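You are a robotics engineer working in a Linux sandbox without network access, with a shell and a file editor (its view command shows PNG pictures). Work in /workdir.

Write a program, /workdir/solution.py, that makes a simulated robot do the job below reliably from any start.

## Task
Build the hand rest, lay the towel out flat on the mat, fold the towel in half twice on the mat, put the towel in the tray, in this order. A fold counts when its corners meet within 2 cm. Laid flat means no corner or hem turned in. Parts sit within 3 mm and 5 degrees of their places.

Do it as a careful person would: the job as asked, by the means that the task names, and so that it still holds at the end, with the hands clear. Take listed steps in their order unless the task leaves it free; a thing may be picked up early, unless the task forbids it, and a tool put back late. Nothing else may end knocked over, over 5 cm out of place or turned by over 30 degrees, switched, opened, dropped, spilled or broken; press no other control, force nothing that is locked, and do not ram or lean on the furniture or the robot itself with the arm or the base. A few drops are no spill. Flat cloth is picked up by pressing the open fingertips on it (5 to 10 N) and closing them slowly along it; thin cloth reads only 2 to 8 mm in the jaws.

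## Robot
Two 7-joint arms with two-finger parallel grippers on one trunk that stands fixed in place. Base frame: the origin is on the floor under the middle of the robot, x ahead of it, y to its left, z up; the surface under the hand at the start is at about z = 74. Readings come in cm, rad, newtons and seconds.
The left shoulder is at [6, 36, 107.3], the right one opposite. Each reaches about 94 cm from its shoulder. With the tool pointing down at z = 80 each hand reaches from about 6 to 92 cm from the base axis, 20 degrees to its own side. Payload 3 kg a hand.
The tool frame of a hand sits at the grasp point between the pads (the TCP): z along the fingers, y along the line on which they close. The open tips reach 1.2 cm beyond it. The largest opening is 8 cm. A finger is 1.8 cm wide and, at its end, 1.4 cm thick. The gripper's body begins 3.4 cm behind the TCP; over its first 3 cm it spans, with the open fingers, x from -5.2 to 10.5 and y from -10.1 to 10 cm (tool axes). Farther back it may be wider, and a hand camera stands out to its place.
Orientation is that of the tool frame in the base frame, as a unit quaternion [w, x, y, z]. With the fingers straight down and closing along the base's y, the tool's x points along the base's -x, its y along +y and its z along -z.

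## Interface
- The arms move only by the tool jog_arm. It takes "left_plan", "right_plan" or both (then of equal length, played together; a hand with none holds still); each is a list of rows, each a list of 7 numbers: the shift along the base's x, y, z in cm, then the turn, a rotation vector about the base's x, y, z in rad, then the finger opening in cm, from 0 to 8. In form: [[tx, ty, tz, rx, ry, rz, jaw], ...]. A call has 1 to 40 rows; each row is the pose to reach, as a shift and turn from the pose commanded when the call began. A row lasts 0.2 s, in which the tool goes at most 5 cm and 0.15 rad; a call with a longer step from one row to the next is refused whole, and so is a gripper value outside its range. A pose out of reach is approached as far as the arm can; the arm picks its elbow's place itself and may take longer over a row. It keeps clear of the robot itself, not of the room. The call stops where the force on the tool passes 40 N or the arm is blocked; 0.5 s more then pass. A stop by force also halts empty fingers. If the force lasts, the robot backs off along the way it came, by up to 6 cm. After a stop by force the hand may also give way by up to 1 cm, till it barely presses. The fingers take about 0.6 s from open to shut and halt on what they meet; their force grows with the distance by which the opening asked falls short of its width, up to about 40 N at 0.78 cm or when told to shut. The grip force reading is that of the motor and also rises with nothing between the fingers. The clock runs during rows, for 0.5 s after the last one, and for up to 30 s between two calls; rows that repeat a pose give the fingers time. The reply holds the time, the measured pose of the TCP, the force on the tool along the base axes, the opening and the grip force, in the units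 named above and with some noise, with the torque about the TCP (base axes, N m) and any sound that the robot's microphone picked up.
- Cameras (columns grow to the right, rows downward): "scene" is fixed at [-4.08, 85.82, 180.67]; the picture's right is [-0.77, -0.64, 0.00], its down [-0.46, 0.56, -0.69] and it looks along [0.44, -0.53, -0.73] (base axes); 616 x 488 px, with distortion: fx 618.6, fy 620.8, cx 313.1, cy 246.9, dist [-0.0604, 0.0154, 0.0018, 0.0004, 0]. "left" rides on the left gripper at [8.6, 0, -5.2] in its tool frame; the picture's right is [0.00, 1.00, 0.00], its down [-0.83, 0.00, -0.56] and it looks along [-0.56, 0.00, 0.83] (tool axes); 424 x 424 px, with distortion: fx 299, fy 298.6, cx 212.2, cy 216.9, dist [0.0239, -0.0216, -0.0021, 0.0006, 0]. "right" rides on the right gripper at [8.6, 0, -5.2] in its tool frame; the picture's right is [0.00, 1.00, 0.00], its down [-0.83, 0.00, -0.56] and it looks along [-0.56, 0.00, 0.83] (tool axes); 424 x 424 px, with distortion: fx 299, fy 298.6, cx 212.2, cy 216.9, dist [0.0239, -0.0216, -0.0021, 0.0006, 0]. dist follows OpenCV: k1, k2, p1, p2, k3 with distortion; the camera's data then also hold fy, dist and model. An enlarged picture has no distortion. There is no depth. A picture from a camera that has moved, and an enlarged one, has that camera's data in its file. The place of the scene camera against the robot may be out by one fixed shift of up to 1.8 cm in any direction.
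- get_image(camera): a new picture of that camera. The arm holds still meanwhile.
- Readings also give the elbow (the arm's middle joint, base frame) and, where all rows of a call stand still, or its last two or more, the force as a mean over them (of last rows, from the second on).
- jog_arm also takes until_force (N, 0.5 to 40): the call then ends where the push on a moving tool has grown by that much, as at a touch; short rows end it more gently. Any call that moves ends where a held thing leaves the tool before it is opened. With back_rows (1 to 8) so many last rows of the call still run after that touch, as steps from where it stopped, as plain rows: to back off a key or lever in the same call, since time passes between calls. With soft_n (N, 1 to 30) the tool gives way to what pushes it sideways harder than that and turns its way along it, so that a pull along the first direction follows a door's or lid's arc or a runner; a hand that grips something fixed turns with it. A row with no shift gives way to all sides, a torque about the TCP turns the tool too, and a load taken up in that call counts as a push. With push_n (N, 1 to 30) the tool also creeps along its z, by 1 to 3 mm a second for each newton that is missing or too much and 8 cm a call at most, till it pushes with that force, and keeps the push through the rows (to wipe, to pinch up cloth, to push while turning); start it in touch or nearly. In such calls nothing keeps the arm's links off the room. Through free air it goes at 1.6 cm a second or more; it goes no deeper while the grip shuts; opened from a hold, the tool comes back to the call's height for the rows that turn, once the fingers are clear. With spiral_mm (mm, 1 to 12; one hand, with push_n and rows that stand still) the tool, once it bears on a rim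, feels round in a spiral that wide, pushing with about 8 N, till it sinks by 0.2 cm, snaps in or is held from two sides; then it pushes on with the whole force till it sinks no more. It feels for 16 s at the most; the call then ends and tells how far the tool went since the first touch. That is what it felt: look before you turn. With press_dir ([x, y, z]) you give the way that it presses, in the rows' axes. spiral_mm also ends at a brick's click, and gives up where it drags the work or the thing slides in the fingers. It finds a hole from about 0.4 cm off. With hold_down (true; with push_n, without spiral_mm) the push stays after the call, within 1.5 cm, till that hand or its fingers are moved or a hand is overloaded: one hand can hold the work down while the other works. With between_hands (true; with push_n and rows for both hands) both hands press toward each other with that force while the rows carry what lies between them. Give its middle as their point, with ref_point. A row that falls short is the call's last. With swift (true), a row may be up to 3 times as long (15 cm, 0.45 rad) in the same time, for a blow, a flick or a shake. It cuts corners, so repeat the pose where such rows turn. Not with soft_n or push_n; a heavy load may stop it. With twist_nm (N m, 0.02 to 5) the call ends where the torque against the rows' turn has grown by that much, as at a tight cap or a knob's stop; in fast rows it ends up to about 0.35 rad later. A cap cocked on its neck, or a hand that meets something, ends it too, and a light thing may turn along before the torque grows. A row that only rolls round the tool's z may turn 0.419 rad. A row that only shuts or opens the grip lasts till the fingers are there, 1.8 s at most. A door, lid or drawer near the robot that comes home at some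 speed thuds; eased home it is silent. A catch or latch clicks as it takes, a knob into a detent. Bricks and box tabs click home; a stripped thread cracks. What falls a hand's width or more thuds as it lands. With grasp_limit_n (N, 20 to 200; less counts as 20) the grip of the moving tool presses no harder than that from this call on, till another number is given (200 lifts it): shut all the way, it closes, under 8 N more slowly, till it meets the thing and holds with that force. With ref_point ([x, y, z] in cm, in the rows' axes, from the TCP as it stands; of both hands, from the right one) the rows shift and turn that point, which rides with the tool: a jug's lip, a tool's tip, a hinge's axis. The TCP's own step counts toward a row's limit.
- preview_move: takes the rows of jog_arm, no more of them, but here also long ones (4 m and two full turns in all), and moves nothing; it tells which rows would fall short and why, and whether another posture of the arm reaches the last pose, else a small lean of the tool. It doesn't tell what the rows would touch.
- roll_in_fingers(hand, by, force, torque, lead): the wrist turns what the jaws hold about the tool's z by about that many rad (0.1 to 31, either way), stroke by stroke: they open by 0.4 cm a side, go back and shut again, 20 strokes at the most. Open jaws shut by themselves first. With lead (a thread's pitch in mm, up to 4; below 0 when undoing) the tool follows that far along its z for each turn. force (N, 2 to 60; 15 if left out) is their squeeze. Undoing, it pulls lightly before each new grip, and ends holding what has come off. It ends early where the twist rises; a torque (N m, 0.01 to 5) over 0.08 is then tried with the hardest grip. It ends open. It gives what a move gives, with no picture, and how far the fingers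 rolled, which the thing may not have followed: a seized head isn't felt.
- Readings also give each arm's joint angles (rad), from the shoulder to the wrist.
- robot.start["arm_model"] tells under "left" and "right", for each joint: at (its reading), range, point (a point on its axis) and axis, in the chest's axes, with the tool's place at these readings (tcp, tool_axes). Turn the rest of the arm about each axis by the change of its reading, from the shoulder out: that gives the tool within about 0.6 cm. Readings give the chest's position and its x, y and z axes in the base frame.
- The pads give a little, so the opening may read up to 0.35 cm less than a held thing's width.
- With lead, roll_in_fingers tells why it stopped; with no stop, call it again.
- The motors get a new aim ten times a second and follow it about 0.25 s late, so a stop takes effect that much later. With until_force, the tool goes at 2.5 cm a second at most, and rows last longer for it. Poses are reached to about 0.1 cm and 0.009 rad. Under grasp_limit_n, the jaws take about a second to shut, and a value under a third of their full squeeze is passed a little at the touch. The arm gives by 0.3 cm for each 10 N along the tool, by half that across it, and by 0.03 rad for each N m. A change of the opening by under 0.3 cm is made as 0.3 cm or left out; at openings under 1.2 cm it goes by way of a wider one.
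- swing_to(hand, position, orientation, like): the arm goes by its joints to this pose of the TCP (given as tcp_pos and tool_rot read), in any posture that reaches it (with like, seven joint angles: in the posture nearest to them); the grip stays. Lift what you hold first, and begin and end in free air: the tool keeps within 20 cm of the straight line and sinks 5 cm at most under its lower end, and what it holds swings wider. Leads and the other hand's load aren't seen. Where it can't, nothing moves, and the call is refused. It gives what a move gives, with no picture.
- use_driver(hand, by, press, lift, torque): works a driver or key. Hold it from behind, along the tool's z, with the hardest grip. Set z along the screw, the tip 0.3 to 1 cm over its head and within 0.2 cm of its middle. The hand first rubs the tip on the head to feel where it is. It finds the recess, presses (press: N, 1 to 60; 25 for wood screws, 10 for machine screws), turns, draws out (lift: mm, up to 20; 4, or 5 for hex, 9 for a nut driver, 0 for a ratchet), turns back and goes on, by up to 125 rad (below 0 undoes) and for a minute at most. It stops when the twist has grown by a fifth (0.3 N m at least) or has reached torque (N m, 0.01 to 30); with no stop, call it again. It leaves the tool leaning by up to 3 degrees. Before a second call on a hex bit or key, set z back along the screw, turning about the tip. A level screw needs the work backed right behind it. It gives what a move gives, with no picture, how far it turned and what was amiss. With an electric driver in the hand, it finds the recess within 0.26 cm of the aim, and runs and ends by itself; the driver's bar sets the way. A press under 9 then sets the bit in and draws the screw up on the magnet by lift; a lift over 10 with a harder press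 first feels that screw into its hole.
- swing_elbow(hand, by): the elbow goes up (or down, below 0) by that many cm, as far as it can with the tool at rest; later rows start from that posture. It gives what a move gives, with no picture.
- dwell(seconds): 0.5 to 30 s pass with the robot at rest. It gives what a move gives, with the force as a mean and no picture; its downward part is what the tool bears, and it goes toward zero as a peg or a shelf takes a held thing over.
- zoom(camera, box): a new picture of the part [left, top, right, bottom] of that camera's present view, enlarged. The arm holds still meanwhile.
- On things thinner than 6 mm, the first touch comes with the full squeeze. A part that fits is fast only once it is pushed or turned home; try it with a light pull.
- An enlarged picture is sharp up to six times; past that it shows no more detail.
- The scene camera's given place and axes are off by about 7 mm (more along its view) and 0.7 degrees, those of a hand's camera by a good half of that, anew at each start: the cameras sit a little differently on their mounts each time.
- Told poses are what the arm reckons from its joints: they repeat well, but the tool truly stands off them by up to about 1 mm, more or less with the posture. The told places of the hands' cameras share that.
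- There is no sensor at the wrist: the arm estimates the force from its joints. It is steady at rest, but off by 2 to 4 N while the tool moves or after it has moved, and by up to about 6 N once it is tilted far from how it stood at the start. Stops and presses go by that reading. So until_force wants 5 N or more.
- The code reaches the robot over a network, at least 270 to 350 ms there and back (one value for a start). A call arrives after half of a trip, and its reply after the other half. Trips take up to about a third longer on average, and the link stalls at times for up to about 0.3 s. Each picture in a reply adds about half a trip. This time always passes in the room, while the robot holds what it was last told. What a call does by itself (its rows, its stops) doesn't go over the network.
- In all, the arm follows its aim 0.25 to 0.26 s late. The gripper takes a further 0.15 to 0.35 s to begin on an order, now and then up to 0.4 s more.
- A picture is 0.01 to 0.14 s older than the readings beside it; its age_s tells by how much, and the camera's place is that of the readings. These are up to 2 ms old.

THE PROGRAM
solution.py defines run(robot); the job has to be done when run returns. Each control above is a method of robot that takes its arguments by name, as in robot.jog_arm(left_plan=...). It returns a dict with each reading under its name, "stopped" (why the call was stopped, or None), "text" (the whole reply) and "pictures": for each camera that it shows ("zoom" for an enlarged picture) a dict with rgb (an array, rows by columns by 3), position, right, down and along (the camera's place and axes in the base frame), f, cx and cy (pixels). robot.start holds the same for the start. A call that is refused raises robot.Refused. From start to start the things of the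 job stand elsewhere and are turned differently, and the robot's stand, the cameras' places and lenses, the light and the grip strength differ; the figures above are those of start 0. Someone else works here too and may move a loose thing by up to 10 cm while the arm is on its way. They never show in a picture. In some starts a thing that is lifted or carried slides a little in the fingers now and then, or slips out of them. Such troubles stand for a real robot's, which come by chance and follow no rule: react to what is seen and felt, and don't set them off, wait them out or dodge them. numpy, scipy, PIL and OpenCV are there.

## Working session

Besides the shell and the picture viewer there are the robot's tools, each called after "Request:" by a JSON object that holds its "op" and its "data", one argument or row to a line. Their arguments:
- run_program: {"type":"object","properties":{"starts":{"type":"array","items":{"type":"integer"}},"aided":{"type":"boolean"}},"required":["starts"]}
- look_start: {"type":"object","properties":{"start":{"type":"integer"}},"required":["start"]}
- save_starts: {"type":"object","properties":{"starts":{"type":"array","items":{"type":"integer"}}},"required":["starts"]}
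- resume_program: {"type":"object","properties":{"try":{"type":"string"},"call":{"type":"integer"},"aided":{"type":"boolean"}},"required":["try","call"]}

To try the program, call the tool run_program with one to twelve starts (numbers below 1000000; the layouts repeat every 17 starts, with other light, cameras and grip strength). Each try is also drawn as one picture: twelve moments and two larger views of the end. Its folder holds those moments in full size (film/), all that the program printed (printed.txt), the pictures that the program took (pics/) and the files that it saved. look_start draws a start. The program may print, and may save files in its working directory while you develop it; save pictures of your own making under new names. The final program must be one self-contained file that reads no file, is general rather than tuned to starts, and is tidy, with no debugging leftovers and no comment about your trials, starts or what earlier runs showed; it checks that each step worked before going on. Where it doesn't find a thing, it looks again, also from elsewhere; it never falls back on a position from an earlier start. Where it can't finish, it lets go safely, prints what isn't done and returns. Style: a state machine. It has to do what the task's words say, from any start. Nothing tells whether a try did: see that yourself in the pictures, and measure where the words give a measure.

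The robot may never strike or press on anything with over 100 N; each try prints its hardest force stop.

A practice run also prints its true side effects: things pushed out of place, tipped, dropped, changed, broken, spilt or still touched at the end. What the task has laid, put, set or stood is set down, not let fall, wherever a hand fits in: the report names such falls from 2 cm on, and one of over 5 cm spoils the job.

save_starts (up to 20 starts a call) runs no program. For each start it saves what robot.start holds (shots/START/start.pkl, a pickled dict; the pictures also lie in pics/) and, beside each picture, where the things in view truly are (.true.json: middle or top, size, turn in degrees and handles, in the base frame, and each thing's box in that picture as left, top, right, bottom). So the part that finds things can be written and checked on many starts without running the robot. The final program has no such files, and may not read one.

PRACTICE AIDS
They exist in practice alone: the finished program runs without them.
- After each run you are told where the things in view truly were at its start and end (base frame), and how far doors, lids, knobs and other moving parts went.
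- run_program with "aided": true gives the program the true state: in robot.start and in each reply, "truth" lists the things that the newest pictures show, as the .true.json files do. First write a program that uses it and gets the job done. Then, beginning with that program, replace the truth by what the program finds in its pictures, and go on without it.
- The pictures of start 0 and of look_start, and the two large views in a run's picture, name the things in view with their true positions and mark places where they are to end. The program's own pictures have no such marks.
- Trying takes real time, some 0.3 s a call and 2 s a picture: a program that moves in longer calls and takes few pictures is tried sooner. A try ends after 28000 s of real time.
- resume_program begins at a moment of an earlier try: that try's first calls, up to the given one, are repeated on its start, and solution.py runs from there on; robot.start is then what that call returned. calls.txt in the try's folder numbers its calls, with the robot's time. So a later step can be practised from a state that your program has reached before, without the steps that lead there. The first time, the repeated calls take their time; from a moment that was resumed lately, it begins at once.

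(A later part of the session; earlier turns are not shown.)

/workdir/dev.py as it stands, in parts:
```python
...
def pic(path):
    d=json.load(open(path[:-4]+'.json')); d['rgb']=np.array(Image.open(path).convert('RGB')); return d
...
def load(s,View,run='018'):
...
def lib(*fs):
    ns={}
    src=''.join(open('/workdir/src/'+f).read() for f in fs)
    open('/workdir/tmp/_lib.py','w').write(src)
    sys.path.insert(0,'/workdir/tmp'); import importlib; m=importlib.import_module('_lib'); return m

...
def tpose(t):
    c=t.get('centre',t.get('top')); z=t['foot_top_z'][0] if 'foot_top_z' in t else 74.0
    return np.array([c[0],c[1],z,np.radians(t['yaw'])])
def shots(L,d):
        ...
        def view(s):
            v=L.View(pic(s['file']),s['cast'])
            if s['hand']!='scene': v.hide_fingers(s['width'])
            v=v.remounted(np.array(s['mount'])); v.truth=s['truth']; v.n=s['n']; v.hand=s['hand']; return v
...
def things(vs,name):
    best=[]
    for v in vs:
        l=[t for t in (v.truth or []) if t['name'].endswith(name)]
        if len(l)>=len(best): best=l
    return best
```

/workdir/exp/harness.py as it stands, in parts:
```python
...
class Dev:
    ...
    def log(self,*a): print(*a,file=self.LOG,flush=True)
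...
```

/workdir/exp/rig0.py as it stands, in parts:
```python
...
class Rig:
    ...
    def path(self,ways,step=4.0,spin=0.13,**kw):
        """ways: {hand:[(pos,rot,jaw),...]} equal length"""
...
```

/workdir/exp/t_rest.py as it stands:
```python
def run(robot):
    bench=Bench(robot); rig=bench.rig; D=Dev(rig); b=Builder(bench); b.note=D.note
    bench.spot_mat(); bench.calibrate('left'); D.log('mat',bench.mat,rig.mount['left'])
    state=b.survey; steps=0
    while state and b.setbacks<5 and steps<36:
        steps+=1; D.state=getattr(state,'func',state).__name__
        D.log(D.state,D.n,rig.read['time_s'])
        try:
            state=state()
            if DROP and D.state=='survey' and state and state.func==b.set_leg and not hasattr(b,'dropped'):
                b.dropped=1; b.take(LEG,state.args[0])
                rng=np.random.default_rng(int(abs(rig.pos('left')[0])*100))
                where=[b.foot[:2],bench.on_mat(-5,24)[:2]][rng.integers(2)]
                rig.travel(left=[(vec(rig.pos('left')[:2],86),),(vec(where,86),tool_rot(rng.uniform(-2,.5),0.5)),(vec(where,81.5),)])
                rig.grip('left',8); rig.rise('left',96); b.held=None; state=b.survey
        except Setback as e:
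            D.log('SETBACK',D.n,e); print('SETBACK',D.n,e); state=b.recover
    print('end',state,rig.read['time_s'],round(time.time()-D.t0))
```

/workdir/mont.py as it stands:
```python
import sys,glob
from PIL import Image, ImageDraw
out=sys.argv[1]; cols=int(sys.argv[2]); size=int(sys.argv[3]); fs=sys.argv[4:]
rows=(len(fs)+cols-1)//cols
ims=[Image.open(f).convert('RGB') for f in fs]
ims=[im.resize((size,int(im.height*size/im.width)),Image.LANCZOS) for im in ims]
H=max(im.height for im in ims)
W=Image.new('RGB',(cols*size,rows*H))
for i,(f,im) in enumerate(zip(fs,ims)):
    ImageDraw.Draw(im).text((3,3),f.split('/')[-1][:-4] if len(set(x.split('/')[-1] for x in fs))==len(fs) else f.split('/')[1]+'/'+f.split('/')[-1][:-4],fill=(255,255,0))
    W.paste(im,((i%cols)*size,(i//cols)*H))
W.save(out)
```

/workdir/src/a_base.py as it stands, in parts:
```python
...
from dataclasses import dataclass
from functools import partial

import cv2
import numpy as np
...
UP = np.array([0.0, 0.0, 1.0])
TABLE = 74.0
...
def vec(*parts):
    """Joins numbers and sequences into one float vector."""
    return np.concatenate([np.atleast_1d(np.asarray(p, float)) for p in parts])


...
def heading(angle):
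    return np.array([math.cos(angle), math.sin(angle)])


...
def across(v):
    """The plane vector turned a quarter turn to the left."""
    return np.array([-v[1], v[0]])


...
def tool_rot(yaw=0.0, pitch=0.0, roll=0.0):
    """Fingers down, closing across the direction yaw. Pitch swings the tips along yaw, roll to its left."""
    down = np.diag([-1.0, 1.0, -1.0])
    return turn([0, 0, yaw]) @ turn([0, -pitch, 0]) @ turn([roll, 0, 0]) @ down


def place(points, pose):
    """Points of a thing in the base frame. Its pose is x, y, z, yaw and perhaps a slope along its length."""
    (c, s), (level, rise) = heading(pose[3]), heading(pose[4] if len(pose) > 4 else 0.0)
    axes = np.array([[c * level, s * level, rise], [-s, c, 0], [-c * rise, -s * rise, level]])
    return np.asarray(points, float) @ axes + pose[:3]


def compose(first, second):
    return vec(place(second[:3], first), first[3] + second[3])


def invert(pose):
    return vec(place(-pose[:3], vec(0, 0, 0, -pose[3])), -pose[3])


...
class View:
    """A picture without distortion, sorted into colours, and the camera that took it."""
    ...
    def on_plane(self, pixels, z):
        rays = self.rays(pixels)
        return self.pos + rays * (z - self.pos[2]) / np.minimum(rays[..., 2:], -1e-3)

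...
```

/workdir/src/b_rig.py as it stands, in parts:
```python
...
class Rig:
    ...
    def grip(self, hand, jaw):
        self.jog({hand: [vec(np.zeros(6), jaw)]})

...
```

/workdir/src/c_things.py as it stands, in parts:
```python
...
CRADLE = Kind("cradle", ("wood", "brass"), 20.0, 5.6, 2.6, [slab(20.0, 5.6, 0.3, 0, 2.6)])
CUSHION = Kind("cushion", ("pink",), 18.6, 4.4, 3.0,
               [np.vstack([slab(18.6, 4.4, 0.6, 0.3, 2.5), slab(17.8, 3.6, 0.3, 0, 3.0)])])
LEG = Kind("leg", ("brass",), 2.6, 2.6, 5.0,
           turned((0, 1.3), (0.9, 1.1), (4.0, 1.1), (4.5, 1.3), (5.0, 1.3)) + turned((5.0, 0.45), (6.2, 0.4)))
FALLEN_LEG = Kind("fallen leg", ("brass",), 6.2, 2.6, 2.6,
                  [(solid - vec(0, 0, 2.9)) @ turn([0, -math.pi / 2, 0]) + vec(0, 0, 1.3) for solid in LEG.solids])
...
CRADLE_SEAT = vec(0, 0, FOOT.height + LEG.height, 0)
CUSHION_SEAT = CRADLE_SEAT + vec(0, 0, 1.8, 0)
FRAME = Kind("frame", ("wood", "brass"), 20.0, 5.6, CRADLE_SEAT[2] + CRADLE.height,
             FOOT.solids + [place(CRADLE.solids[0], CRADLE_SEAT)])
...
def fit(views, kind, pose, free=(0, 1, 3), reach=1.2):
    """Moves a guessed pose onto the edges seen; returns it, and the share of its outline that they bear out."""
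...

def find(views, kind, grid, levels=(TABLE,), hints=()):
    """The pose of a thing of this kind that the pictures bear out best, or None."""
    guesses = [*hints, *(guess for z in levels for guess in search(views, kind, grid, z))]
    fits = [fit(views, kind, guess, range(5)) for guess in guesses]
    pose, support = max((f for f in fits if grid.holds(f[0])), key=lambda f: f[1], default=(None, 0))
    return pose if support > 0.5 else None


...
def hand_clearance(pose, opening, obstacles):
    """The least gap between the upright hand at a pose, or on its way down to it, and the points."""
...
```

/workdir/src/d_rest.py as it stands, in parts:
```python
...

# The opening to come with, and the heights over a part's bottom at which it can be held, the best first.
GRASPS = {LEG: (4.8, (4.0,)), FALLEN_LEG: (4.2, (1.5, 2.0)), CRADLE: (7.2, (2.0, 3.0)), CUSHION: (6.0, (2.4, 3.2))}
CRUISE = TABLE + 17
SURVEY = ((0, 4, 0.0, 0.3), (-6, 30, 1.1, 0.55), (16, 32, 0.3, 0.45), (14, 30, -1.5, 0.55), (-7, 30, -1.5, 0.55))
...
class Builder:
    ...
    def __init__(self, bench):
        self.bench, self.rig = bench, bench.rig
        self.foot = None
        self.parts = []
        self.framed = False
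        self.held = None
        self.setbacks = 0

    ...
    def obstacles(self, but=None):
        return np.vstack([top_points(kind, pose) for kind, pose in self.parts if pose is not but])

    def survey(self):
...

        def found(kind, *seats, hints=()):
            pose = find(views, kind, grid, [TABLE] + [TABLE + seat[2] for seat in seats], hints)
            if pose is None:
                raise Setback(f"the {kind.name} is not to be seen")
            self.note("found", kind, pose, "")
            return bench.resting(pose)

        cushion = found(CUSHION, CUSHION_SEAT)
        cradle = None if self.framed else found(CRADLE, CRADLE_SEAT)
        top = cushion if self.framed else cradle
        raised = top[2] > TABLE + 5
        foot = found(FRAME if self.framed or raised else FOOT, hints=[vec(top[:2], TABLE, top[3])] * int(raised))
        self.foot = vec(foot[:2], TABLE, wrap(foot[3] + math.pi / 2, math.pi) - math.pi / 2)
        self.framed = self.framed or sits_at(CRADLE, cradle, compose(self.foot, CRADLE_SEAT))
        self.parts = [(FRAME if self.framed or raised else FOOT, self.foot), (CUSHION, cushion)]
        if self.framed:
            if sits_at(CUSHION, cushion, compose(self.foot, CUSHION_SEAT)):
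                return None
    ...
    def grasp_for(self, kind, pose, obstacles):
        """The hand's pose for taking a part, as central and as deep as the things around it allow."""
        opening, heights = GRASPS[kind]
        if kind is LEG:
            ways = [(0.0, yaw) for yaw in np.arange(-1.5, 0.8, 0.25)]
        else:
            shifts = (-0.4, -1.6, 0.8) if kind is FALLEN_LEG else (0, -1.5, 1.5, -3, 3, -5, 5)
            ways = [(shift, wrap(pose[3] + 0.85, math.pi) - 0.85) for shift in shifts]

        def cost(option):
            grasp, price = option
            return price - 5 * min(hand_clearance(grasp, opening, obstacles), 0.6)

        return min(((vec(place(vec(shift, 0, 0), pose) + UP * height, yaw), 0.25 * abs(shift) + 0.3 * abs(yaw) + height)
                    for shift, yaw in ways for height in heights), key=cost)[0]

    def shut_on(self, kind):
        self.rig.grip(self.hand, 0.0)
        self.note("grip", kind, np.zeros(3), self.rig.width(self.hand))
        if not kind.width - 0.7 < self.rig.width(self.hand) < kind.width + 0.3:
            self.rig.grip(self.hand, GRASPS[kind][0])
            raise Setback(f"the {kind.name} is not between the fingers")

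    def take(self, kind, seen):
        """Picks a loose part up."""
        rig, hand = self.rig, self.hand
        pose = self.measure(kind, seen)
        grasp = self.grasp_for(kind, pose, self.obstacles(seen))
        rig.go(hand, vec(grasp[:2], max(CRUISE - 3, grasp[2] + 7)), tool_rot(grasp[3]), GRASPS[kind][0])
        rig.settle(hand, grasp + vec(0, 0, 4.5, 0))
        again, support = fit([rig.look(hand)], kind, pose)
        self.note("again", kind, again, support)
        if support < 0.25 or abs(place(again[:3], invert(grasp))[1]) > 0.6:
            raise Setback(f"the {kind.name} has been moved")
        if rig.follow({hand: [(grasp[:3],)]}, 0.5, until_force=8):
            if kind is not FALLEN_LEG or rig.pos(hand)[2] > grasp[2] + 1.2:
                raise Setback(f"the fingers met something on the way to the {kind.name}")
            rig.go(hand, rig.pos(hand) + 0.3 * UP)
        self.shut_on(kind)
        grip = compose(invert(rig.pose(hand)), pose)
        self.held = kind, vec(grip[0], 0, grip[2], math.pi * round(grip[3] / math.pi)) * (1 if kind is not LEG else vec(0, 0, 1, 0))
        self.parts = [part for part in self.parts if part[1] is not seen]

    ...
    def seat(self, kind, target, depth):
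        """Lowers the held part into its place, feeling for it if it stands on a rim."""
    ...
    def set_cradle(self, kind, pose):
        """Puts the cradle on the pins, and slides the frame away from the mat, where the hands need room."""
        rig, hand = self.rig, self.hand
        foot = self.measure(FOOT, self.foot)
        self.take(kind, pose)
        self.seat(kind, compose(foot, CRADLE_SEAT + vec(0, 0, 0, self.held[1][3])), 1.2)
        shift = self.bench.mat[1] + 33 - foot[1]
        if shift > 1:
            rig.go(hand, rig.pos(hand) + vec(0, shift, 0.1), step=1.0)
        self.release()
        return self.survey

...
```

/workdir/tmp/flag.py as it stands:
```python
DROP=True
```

```bash
cd /workdir && cat runs/021_start11/log.txt | head -60; ls runs/021_start11; nproc; free -g
```

```text
mat [53.59 -2.59 74.    0.  ] [-0.01  0.2  -0.18 -0.01 -0.    0.  ]
survey 14 19.7
  24 found cushion [53.29 28.06 74.17  1.6  -0.  ]  err [0.09 0.06 0.17] -0.5 tilt 0
  24 found cradle [46.3  28.   74.09  1.59  0.01]  err [0.1  0.1  0.09] -0.0 tilt 0
  24 found foot [67.4  19.58 74.26  1.89  0.  ]  err [ 0.1  -0.12  0.26] 0.5 tilt 1
  24 found leg [38.41 20.74 74.05  0.    0.  ]  err [ 0.01 -0.06  0.05] -0.0 tilt 0
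  24 found leg [64.15 37.83 74.05  0.    0.  ]  err [0.15 0.03 0.05] -0.0 tilt 0
stage 24 36.5
  26 measure cradle [46.26 27.94 74.    1.59  0.  ] 1.0 err [0.06 0.04 0.  ] 0.0 tilt 0
  30 again cradle [46.28 27.95 74.    1.59  0.  ] 1.0 err [0.08 0.05 0.  ] 0.1 tilt 0
SETBACK 31 the fingers met something on the way to the cradle
recover 31 52.4
survey 33 55.6
  44 found cushion [53.34 28.03 74.14  1.6  -0.  ]  err [0.14 0.03 0.14] -0.5 tilt 0
  44 found cradle [46.3  27.96 74.15  1.58  0.01]  err [0.1  0.06 0.15] -0.2 tilt 0
  44 found foot [67.38 19.62 74.24  1.89 -0.  ]  err [ 0.08 -0.08  0.24] 0.3 tilt 1
  44 found leg [38.42 20.74 74.03  0.    0.  ]  err [ 0.02 -0.06  0.03] -0.0 tilt 0
  44 found leg [64.13 37.85 74.09  0.    0.  ]  err [0.13 0.05 0.09] -0.0 tilt 0
stage 44 72.2
  46 measure cradle [46.24 27.91 74.    1.59  0.  ] 1.0 err [0.04 0.01 0.  ] 0.1 tilt 0
  49 again cradle [46.28 27.95 74.    1.59  0.  ] 1.0 err [0.08 0.05 0.  ] 0.1 tilt 0
SETBACK 50 the fingers met something on the way to the cradle
recover 50 87.9
survey 52 91.2
  63 found cushion [53.42 28.06 74.19  1.6   0.01]  err [0.12 0.06 0.19] -0.2 tilt 0
  63 found cradle [46.29 27.97 74.2   1.59  0.01]  err [0.09 0.07 0.2 ] 0.1 tilt 0
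  63 found foot [67.33 19.65 74.23  1.9   0.01]  err [ 0.03 -0.05  0.23] 0.7 tilt 1
  63 found leg [38.41 20.75 74.    0.    0.  ]  err [ 0.01 -0.05  0.  ] -0.0 tilt 0
  63 found leg [64.11 37.86 74.01  0.    0.  ]  err [0.11 0.06 0.01] -0.0 tilt 0
stage 63 108.5
  65 measure cradle [46.2  27.94 74.    1.59  0.  ] 1.0 err [0.   0.04 0.  ] 0.1 tilt 0
  70 again cradle [46.22 28.08 74.    1.59  0.  ] 1.0 err [0.02 0.18 0.  ] 0.1 tilt 0
SETBACK 71 the fingers met something on the way to the cradle
recover 71 127.3
survey 73 130.4
  84 found cushion [53.35 27.97 74.12  1.6   0.  ]  err [0.05 0.07 0.12] -0.5 tilt 0
  84 found cradle [46.26 28.02 74.04  1.59  0.01]  err [0.06 0.12 0.04] -0.0 tilt 0
  84 found foot [67.35 19.6  74.17  1.89  0.  ]  err [ 0.05 -0.1   0.17] 0.5 tilt 1
  84 found leg [38.36 20.76 73.95  0.    0.  ]  err [-0.04 -0.04 -0.05] -0.0 tilt 0
  84 found leg [64.11 37.86 73.95  0.    0.  ]  err [ 0.11  0.06 -0.05] -0.0 tilt 0
stage 84 147.1
  86 measure cushion [53.28 27.95 74.    1.6   0.  ] 1.0 err [-0.02  0.05  0.  ] -0.4 tilt 0
  91 again cushion [53.3  28.24 74.    1.6   0.  ] 1.0 err [0.   0.34 0.  ] -0.4 tilt 0
SETBACK 92 the fingers met something on the way to the cushion
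recover 92 164.3
survey 94 167.6
  105 found cushion [53.32 27.95 74.12  1.6   0.  ]  err [0.02 0.05 0.12] -0.4 tilt 0
  105 found cradle [46.24 27.99 74.11  1.58  0.01]  err [0.04 0.09 0.11] -0.2 tilt 0
  105 found foot [67.32 19.62 74.2   1.89 -0.  ]  err [ 0.02 -0.08  0.2 ] 0.3 tilt 1
  105 found leg [38.35 20.81 73.97  0.    0.  ]  err [-0.05  0.01 -0.03] -0.0 tilt 0
  105 found leg [64.1  37.87 74.    0.    0.  ]  err [0.1  0.07 0.  ] -0.0 tilt 0
stage 105 184.1
  107 measure cushion [53.31 27.94 74.    1.6   0.  ] 1.0 err [0.01 0.04 0.  ] -0.4 tilt 0
  110 again cushion [53.34 28.06 74.    1.6   0.  ] 1.0 err [0.04 0.16 0.  ] -0.4 tilt 0
SETBACK 111 the fingers met something on the way to the cushion
recover 111 198.7
calls.txt
film
film.png
log.txt
pics
printed.txt
shots.json
solution.py
2
               total        used        free      shared  buff/cache   available
Mem:               3           0           3           0           0           3
Swap:              0           0           0
```

View /workdir/start0/pics/000_scene.png

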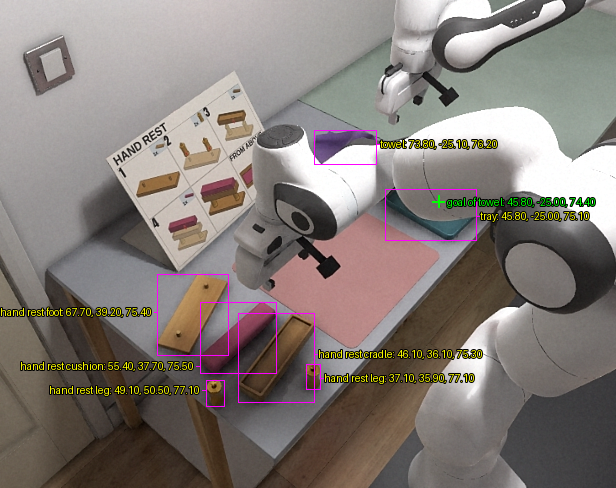

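```bash
cd /workdir && grep -n -A14 "^set_cradle" runs/021_start13/log.txt; cat > tmp/fr.py <<'EOF'
import sys; sys.path.insert(0,'/workdir')
from dev import *
L=lib('a_base.py','c_things.py')
np.set_printoptions(precision=2,suppress=True,linewidth=200)
for run in ('021_start13','021_start0','021_start5','020_start5'):
    S=[s for s in shots(L,run) if s['state']=='survey']
    for k in range(0,len(S)-4,5):
        vs=[s.view() for s in S[k:k+5]]
        f=things(vs,'foot'); c=things(vs,'cradle')
        if not f or not c: continue
        foot=tpose(f[0]); foot[2]=74; cr=tpose(c[0])
        a=L.fit(vs,L.CRADLE,L.compose(foot,L.CRADLE_SEAT),range(5))
        b=L.fit(vs,L.CRADLE,foot,range(5))
        d=L.fit(vs,L.CRADLE,cr,range(5))
        print(run,S[k]['n'],'true z',cr[2],'seat',round(a[1],2),a[0][2].round(1),'onfoot',round(b[1],2),b[0][2].round(1),'true',round(d[1],2))
EOF
python3 tmp/fr.py
```

```text
83:set_cradle 199 405.5
84-  201 measure foot [68.54 30.26 74.   -2.    0.  ] 0.98 err [-0.06 -0.04  0.  ] -0.5 tilt 1
85-  203 measure cradle [57.45  5.57 74.2   1.56  0.  ] 1.0 err [-0.05 -0.03  0.  ] 0.3 tilt 0
86-  208 again cradle [57.46  5.43 74.2   1.56  0.  ] 0.99 err [-0.04 -0.17  0.  ] 0.3 tilt 0
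87-  210 grip cradle [0. 0. 0.] 5.6 
88-  215 touch  [0.02 0.06 0.12 0.  ] True 
89-survey 218 447.0
90-  229 found cushion [46.37  5.64 74.34  1.56 -0.01]  err [-0.03  0.04  0.14] -0.5 tilt 0
91-  229 found cradle [67.82 40.38 74.36  1.14 -0.01]  err [-0.68  0.48 -6.04] 0.4 tilt 0
92-  229 found foot [68.58 40.02 74.12  1.14 -0.  ]  err [0.08 0.02 0.12] 0.4 tilt 0
93-stage 229 465.7
94-  231 measure cradle [67.66 39.98 74.    1.14  0.  ] 0.4 err [-0.84  0.08 -6.4 ] 0.5 tilt 0
95-SETBACK 231 the cradle is not where it was
96-recover 231 472.4
97-survey 232 474.5
021_start13 16 true z 74.0 seat 0.0 80.4 onfoot 0.16 74.3 true 0.84
021_start13 38 true z 74.2 seat 0.0 80.4 onfoot 0.18 74.4 true 0.91
021_start13 60 true z 74.2 seat 0.0 80.4 onfoot 0.15 74.3 true 0.89
021_start13 70 true z 74.2 seat 0.0 80.4 onfoot 0.05 72.9 true 0.97
021_start13 86 true z 74.2 seat 0.11 75.2 onfoot 0.11 74.4 true 0.89
021_start13 116 true z 74.2 seat 0.05 76.8 onfoot 0.17 74.3 true 0.79
021_start13 142 true z 74.2 seat 0.06 75.1 onfoot 0.14 74.2 true 0.79
021_start13 166 true z 74.2 seat 0.05 78.1 onfoot 0.13 74.4 true 0.88
021_start13 195 true z 80.4 seat 0.04 80.5 onfoot 0.2 74.9 true 0.04
021_start13 225 true z 80.4 seat 0.58 80.4 onfoot 0.5 74.3 true 0.58
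021_start13 239 true z 80.4 seat 0.55 80.9 onfoot 0.57 74.4 true 0.55
021_start0 16 true z 74.0 seat 0.2 78.8 onfoot 0.43 73.5 true 0.89
021_start0 40 true z 74.2 seat 0.2 80.0 onfoot 0.45 73.6 true 0.91
021_start0 63 true z 74.2 seat 0.19 80.3 onfoot 0.41 73.5 true 0.86
021_start0 73 true z 74.2 seat 0.06 78.0 onfoot 0.71 74.3 true 0.95
021_start0 91 true z 74.2 seat 0.24 80.3 onfoot 0.54 73.6 true 0.88
021_start0 122 true z 74.2 seat 0.23 80.3 onfoot 0.51 73.5 true 0.81
021_start0 149 true z 74.2 seat 0.2 79.6 onfoot 0.5 73.5 true 0.8
021_start0 173 true z 74.2 seat 0.27 81.3 onfoot 0.51 73.6 true 0.87
021_start0 202 true z 80.4 seat 0.28 79.7 onfoot 0.14 73.4 true 0.28
021_start0 231 true z 80.4 seat 0.5 80.5 onfoot 0.43 74.1 true 0.5
021_start5 16 true z 74.0 seat 0.0 76.9 onfoot 0.63 74.5 true 0.86
021_start5 40 true z 74.2 seat 0.0 76.6 onfoot 0.43 73.5 true 0.83
021_start5 64 true z 74.2 seat 0.0 76.7 onfoot 0.35 73.4 true 0.82
021_start5 74 true z 74.2 seat 0.05 81.1 onfoot 0.84 74.1 true 0.91
021_start5 92 true z 74.2 seat 0.24 80.1 onfoot 0.34 73.8 true 0.88
021_start5 122 true z 74.2 seat 0.23 79.9 onfoot 0.3 73.3 true 0.81
021_start5 150 true z 74.2 seat 0.24 79.8 onfoot 0.29 73.3 true 0.8
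021_start5 174 true z 74.2 seat 0.25 80.8 onfoot 0.55 74.5 true 0.81
021_start5 204 true z 80.4 seat 0.32 80.3 onfoot 0.06 74.4 true 0.32
021_start5 234 true z 80.4 seat 0.56 80.4 onfoot 0.55 74.5 true 0.56
```

```bash
cd /workdir && cat > tmp/fr.py <<'EOF'
import sys; sys.path.insert(0,'/workdir')
from dev import *
L=lib('a_base.py','c_things.py')
np.set_printoptions(precision=2,suppress=True,linewidth=200)
for run in ('021_start13','021_start0','021_start5','019_start0'):
  try: S=[s for s in shots(L,run) if s['state']=='survey']
  except Exception as e: print(run,e); continue
  for k in range(0,len(S)-4,5):
        vs=[s.view() for s in S[k:k+5]]
        f=things(vs,'foot'); c=things(vs,'cradle')
        if not f or not c or k<len(S)-21: continue
        foot=tpose(f[0]); foot[2]=74; cr=tpose(c[0])
        a=L.fit(vs,L.FRAME,foot)
        b=L.fit(vs,L.FOOT,foot)
        d=L.fit(vs,L.CRADLE,L.compose(foot,L.CRADLE_SEAT),range(5))
        print(run,S[k]['n'],'true z',cr[2],'frame',round(a[1],2),'foot',round(b[1],2),'cr',d[0]-L.vec(cr,0),round(d[1],2))
EOF
python3 tmp/fr.py
```

```text
021_start13 195 true z 80.4 frame 0.27 foot 0.14 cr [ 0.47 -0.97  0.1  -3.15  0.04] 0.04
021_start13 225 true z 80.4 frame 0.86 foot 0.5 cr [ 0.04 -0.03  0.04 -3.13 -0.01] 0.58
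021_start13 239 true z 80.4 frame 0.8 foot 0.5 cr [-0.14  0.24  0.5  -3.11 -0.07] 0.55
021_start0 173 true z 74.2 frame 0.44 foot 0.81 cr [10.88 35.98  7.08  3.51  0.04] 0.27
021_start0 202 true z 80.4 frame 0.62 foot 0.87 cr [ 0.84  0.9  -0.7   3.14  0.  ] 0.28
021_start0 231 true z 80.4 frame 0.9 foot 0.63 cr [-0.07 -0.06  0.1   3.14 -0.  ] 0.5
021_start5 174 true z 74.2 frame 0.47 foot 0.77 cr [ 7.19 34.37  6.57  3.11 -0.02] 0.25
021_start5 204 true z 80.4 frame 0.48 foot 0.52 cr [ 0.22 -0.29 -0.07  3.15  0.02] 0.32
021_start5 234 true z 80.4 frame 0.81 foot 0.5 cr [ 0.12  0.09 -0.03  3.14 -0.01] 0.56
019_start0 [Errno 2] No such file or directory: '/workdir/runs/019_start0/shots.json'
```

```bash
cd /workdir && python3 - <<'EOF'
import re
s=open('src/d_rest.py').read()
s=s.replace('''GRASPS = {LEG: (4.8, (4.0,)), FALLEN_LEG: (4.2, (1.5, 2.0)), CRADLE: (7.2, (2.0, 3.0)), CUSHION: (6.0, (2.4, 3.2))}
''','''GRASP_HEIGHTS = {LEG: (4.0,), FALLEN_LEG: (1.5, 2.0), CRADLE: (2.0, 3.0), CUSHION: (2.4, 3.2)}
''').replace("# The opening to come with, and the heights over a part's bottom at which it can be held, the best first.","# The heights over a part's bottom at which it can be held, the best first.")
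s=s.replace('''        """The hand's pose for taking a part, as central and as deep as the things around it allow."""
        opening, heights = GRASPS[kind]
''','''        """The hand's pose and opening for a part: as central, deep and wide as the things around it allow."""
''')
s=s.replace('''        def cost(option):
            grasp, price = option
            return price - 5 * min(hand_clearance(grasp, opening, obstacles), 0.6)

        return min(((vec(place(vec(shift, 0, 0), pose) + UP * height, yaw), 0.25 * abs(shift) + 0.3 * abs(yaw) + height)
                    for shift, yaw in ways for height in heights), key=cost)[0]
''','''        options = []
        for (shift, yaw), height, left, right in product(ways, GRASP_HEIGHTS[kind], (0.9, 0.3), (0.9, 0.3)):
            grasp = vec(place(vec(shift, 0, height), pose) + vec(across(heading(yaw)), 0) * (left - right) / 2, yaw)
            opening = kind.width + left + right
            room = min(hand_clearance(grasp, opening, obstacles), 0.6)
            options.append((0.25 * abs(shift) + 0.3 * abs(yaw) + height - left - right - 5 * room, grasp, opening))
        return min(options, key=lambda option: option[0])[1:]
''')
s=s.replace('''    def shut_on(self, kind):
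        self.rig.grip(self.hand, 0.0)''','''    def shut_on(self, kind):
        opening = self.rig.jaw[self.hand]
        self.rig.grip(self.hand, 0.0)''').replace("self.rig.grip(self.hand, GRASPS[kind][0])","self.rig.grip(self.hand, opening)")
s=s.replace("grasp = self.grasp_for(kind, pose, self.obstacles(seen))","grasp, opening = self.grasp_for(kind, pose, self.obstacles(seen))").replace("tool_rot(grasp[3]), GRASPS[kind][0])","tool_rot(grasp[3]), opening)")
s=s.replace("abs(place(again[:3], invert(grasp))[1]) > 0.6:","abs(place(again[:3], invert(grasp))[1]) > (opening - kind.width) / 2:")
s=s.replace('''        cushion = found(CUSHION, CUSHION_SEAT)
''','''        cushion = found(CUSHION, CUSHION_SEAT)
        self.framed = self.framed or self.capped and find(views, FRAME, grid, least=0.7) is not None
''')
s=s.replace('''        self.framed = False
''','''        self.capped = False
        self.framed = False
''')
s=s.replace('''        self.seat(kind, compose(foot, CRADLE_SEAT + vec(0, 0, 0, self.held[1][3])), 1.2)
''','''        self.seat(kind, compose(foot, CRADLE_SEAT + vec(0, 0, 0, self.held[1][3])), 1.2)
        self.capped = True
''')
open('src/d_rest.py','w').write(s)
s=open('src/c_things.py').read()
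s=s.replace("def find(views, kind, grid, levels=(TABLE,), hints=()):","def find(views, kind, grid, levels=(TABLE,), hints=(), least=0.5):").replace("return pose if support > 0.5 else None","return pose if support > least else None")
open('src/c_things.py','w').write(s)
s=open('src/a_base.py').read()
s=s.replace("from functools import partial\n","from functools import partial\nfrom itertools import combinations, product\n")
open('src/a_base.py','w').write(s)
EOF
grep -n "GRASPS" src/*.py; echo "DROP=False" > tmp/flag.py; ./mk.sh src/a_base.py src/c_things.py src/b_rig.py src/d_rest.py exp/harness.py tmp/flag.py exp/t_rest.py
ls runs/010_start10/pics runs/014_start10/pics runs/009_start10/pics runs/007_start10/pics runs/015_start10/pics| tr '\n' ' '
```

```text
runs/007_start10/pics: 032_left.json 032_left.png 041_right.json 041_right.png 043_right.json 043_right.png 046_right.json 046_right.png 048_right.json 048_right.png 054_right.json 054_right.png 055_scene.json 055_scene.png  runs/009_start10/pics: 070_scene.json 070_scene.png 084_right.json 084_right.png 087_left.json 087_left.png 093_left.json 093_left.png 094_zoom.json 094_zoom.png 095_right.json 095_right.png 099_left.json 099_left.png 105_left.json 105_left.png 106_zoom.json 106_zoom.png 107_right.json 107_right.png 112_left.json 112_left.png 119_left.json 119_left.png 120_zoom.json 120_zoom.png 121_right.json 121_right.png 126_left.json 126_left.png 132_left.json 132_left.png 133_zoom.json 133_zoom.png 134_right.json 134_right.png 138_left.json 138_left.png  runs/010_start10/pics: 086_right.json 086_right.png 098_scene.json 098_scene.png 103_right.json 103_right.png 114_scene.json 114_scene.png 118_right.json 118_right.png 119_scene.json 119_scene.png  runs/014_start10/pics: 133_right.json 133_right.png 136_right.json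 136_right.png 137_zoom.json 137_zoom.png 141_right.json 141_right.png 142_zoom.json 142_zoom.png 143_scene.json 143_scene.png 144_zoom.json 144_zoom.png 146_right.json 146_right.png  runs/015_start10/pics: 148_right.json 148_right.png 149_right.json 149_right.png 156_left.json 156_left.png 157_zoom.json 157_zoom.png 159_left.json 159_left.png 160_zoom.json 160_zoom.png 161_scene.json 161_scene.png 162_zoom.json 162_zoom.png 164_left.json 164_left.png 165_zoom.json 165_zoom.png 169_right.json 169_right.png 170_left.json 170_left.png 171_zoom.json 171_zoom.png 172_scene.json 172_scene.png 173_zoom.json 173_zoom.png 
```

```bash
cd /workdir && python3 mont.py tmp/a.png 4 424 runs/007_start10/pics/{032_left,041_right,054_right}.png runs/010_start10/pics/{086_right,103_right,118_right}.png runs/014_start10/pics/{146_right,142_zoom}.png
```

```text
(no output)
```

View /workdir/tmp/a.png

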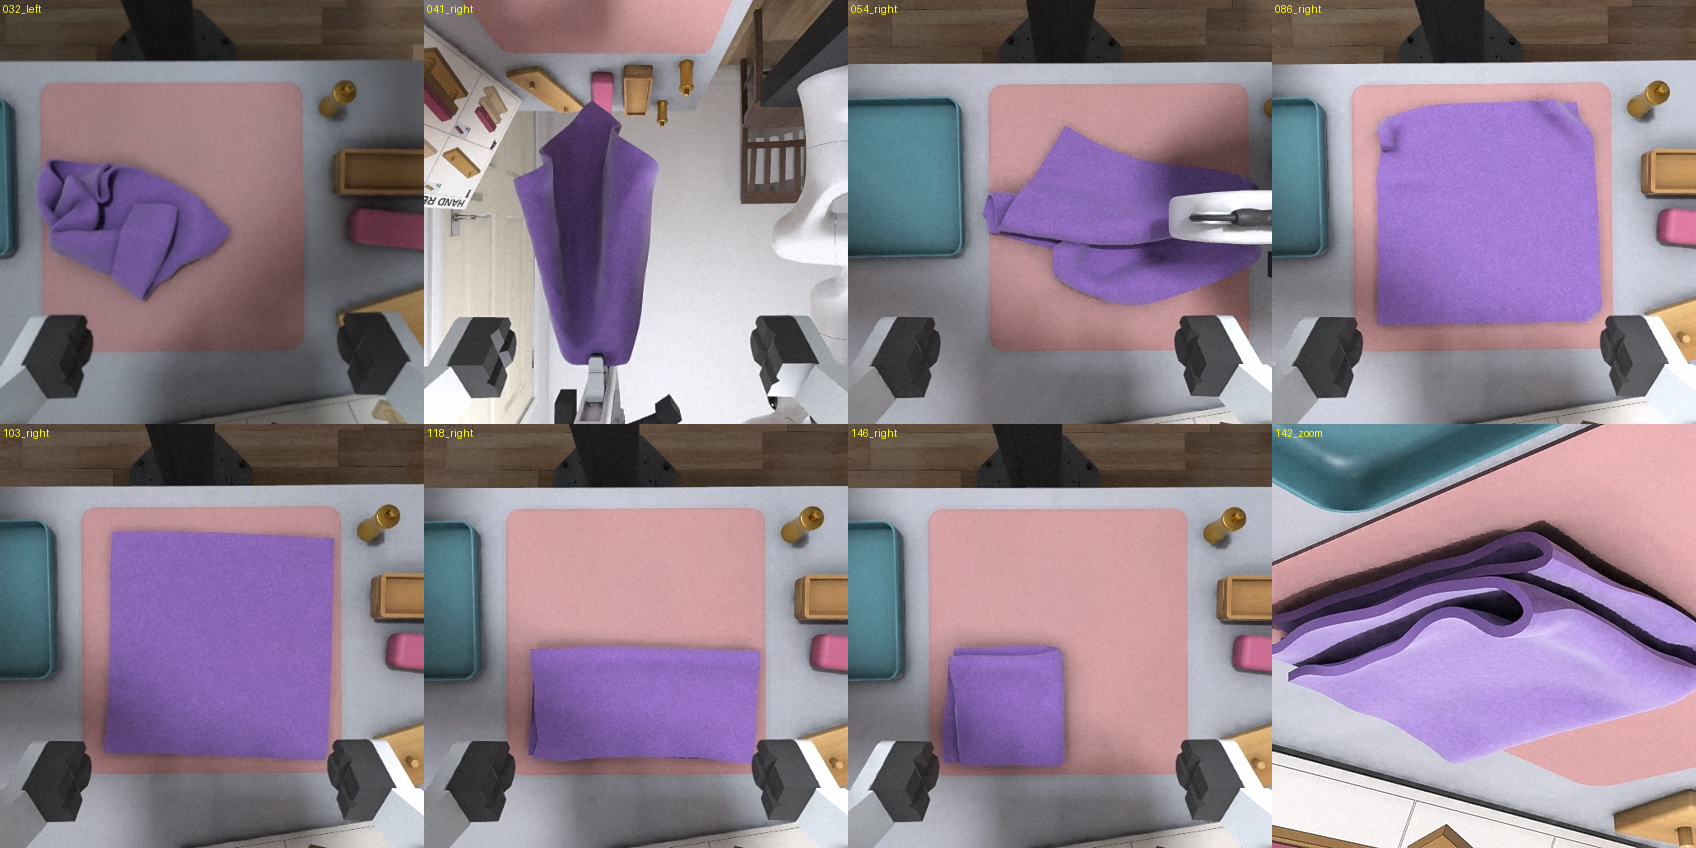

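```bash
cd /workdir && python3 - <<'EOF'
import json,glob
import numpy as np
for s in range(17):
    T={}
    for f in glob.glob(f'shots/{s}/pics/*.true.json')+glob.glob(f'shots/{s}/*.true.json'):
        d=json.load(open(f)); d=d if isinstance(d,list) else d.get('things',d)
        for t in d: T[t['name']]=t
    if s==0:
        for k,t in T.items():
            if 'hand rest' not in k: print(json.dumps(t)[:420])
    print(s,[(k,t.get('centre'),t.get('yaw')) for k,t in T.items() if 'hand rest' not in k and 'goal' not in k])
EOF
python3 mont.py tmp/a.png 4 400 $(python3 -c "
import json,glob
for s in [0,1,2,3,4,5,6,7,8,9,11,12]:
    d=f'runs/018_start{s}'; fs=[f for f in sorted(glob.glob(d+'/pics/*.png')) if '/000_' not in f]
    l=[f for f,x in zip(fs,json.load(open(d+'/log.json'))) if x[0]=='heap']; print(l[0])
")
```

```text
{"name": "towel", "centre": [73.8, -25.1, 76.2], "corners": [[65.0, -31.0, 74.7], [85.7, -30.1, 74.8], [85.0, -23.0, 76.4], [71.6, -10.2, 75.7]], "top_z": 81.1, "own_corners": [[65.0, -31.0, 74.7], [72.4, -21.8, 74.3], [71.6, -10.2, 75.7], [85.7, -30.1, 74.8]], "lies_open": 0.34}
{"name": "mat", "top": [53.5, 7.4, 74.2], "size": [35.0, 36.0], "yaw": 90.0}
{"name": "tray", "centre": [45.8, -25.0, 75.1], "size": [20.5, 20.5, 2.2], "yaw": -93.0, "tilt": 0, "foot_top_z": [74.0, 76.2]}
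0 [('towel', [73.8, -25.1, 76.2], None), ('mat', None, 90.0), ('tray', [45.8, -25.0, 75.1], -93.0)]
1 [('towel', [77.6, -28.7, 76.1], None), ('mat', None, 90.0), ('tray', [46.6, -34.2, 75.1], -91.0)]
2 [('towel', [69.6, -41.5, 76.1], None), ('mat', None, 90.0), ('tray', [41.7, -38.3, 75.1], -96.0)]
3 [('towel', [66.9, -26.7, 76.4], None), ('mat', None, 90.0), ('tray', [50.4, -22.8, 75.1], -89.0)]
4 [('towel', [68.0, -17.7, 76.0], None), ('mat', None, 90.0), ('tray', [45.4, -25.1, 75.1], -88.0)]
5 [('towel', [74.0, -23.3, 75.8], None), ('mat', None, 90.0), ('tray', [49.7, -24.4, 75.1], -94.0)]
6 [('towel', [72.7, -38.1, 76.0], None), ('mat', None, 90.0), ('tray', [47.4, -43.9, 75.1], -94.0)]
7 [('towel', [71.0, -41.3, 76.0], None), ('mat', None, 90.0), ('tray', [45.7, -39.0, 75.1], -92.0)]
8 [('towel', [63.9, -34.4, 75.8], None), ('mat', None, 90.0), ('tray', [43.0, -40.1, 75.1], -92.0)]
9 [('towel', [67.0, -33.9, 76.1], None), ('mat', None, 90.0), ('tray', [41.7, -38.0, 75.1], -90.0)]
10 [('towel', [74.1, -24.8, 76.0], None), ('mat', None, 90.0), ('tray', [48.2, -23.5, 75.1], -89.0)]
11 [('towel', [70.5, -35.3, 76.2], None), ('mat', None, 90.0), ('tray', [46.5, -34.5, 75.1], -94.0)]
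12 [('towel', [77.5, -33.3, 76.3], None), ('mat', None, 90.0), ('tray', [45.2, -33.8, 75.1], -92.0)]
13 [('towel', [73.1, -22.7, 76.2], None), ('mat', None, 90.0), ('tray', [48.6, -23.9, 75.1], -82.0)]
14 [('towel', [73.6, -16.5, 76.3], None), ('mat', None, 90.0), ('tray', [50.5, -24.0, 75.1], -90.0)]
15 [('towel', [76.0, -32.6, 76.0], None), ('mat', None, 90.0), ('tray', [48.1, -38.3, 75.1], -95.0)]
16 [('towel', [72.3, -34.1, 75.9], None), ('mat', None, 90.0), ('tray', [46.3, -34.0, 75.1], -91.0)]
```

View /workdir/tmp/a.png

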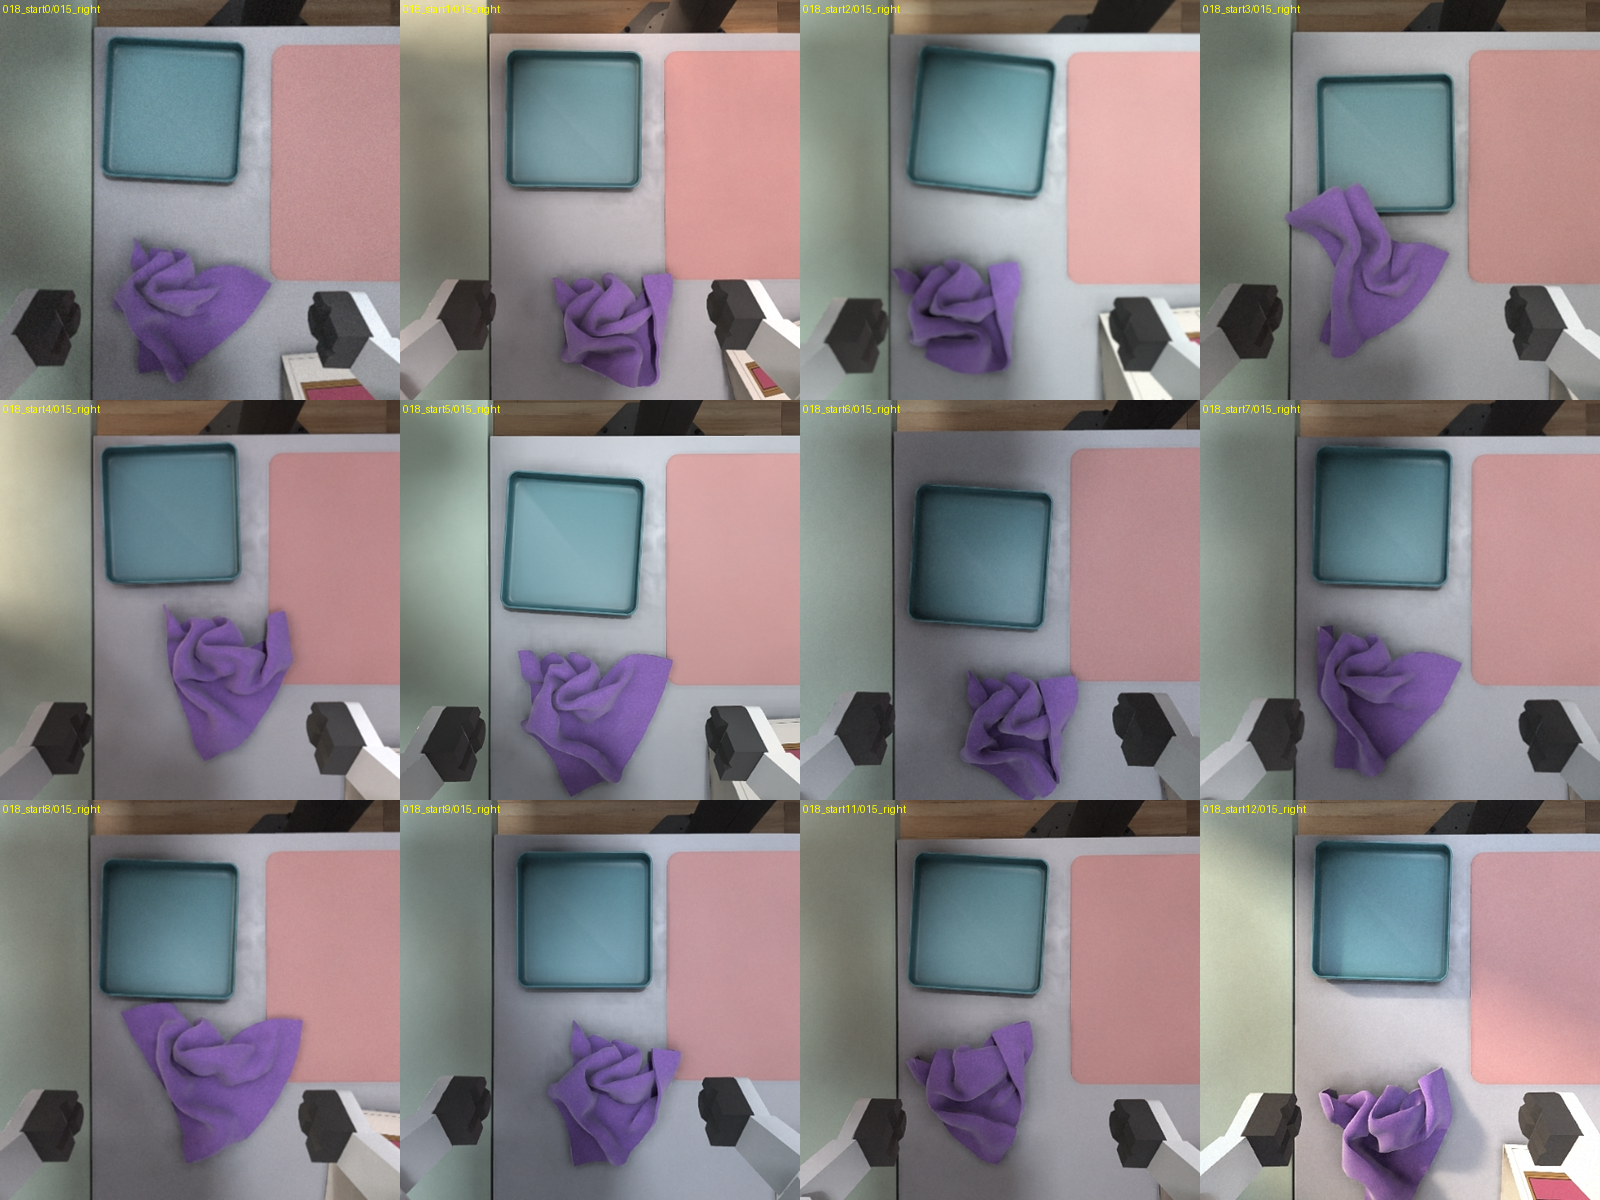

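```bash
cd /workdir && python3 - <<'EOF'
from dev import *
L=lib('a_base.py','c_things.py')
np.set_printoptions(precision=1,suppress=True)
v=L.View(pic('start0/pics/000_scene.png'))
p=pic('start0/pics/000_scene.png')
K=np.array([[p['f'],0,p['cx']],[0,p['fy'],p['cy']],[0,0,1]])
und=lambda u:cv2.undistortPoints(np.array([[u]],float),K,np.array(p['dist']),P=K)[0,0]
print(v.on_plane(und((178,270)),74))
for z in (96,98,100.5,103): print(v.on_plane(und((106,166)),z),v.on_plane(und((234,71)),z))
EOF
grep -rn "leaflet" runs/*/printed.txt | head -3
```

```text
[79.4 33.7 74. ]
[96.8 34.4 96. ] [102.6 -10.7  96. ]
[94.4 35.7 98. ] [100.1  -8.4  98. ]
[ 91.4  37.2 100.5] [ 96.9  -5.6 100.5]
[ 88.5  38.7 103. ] [ 93.8  -2.7 103. ]
```

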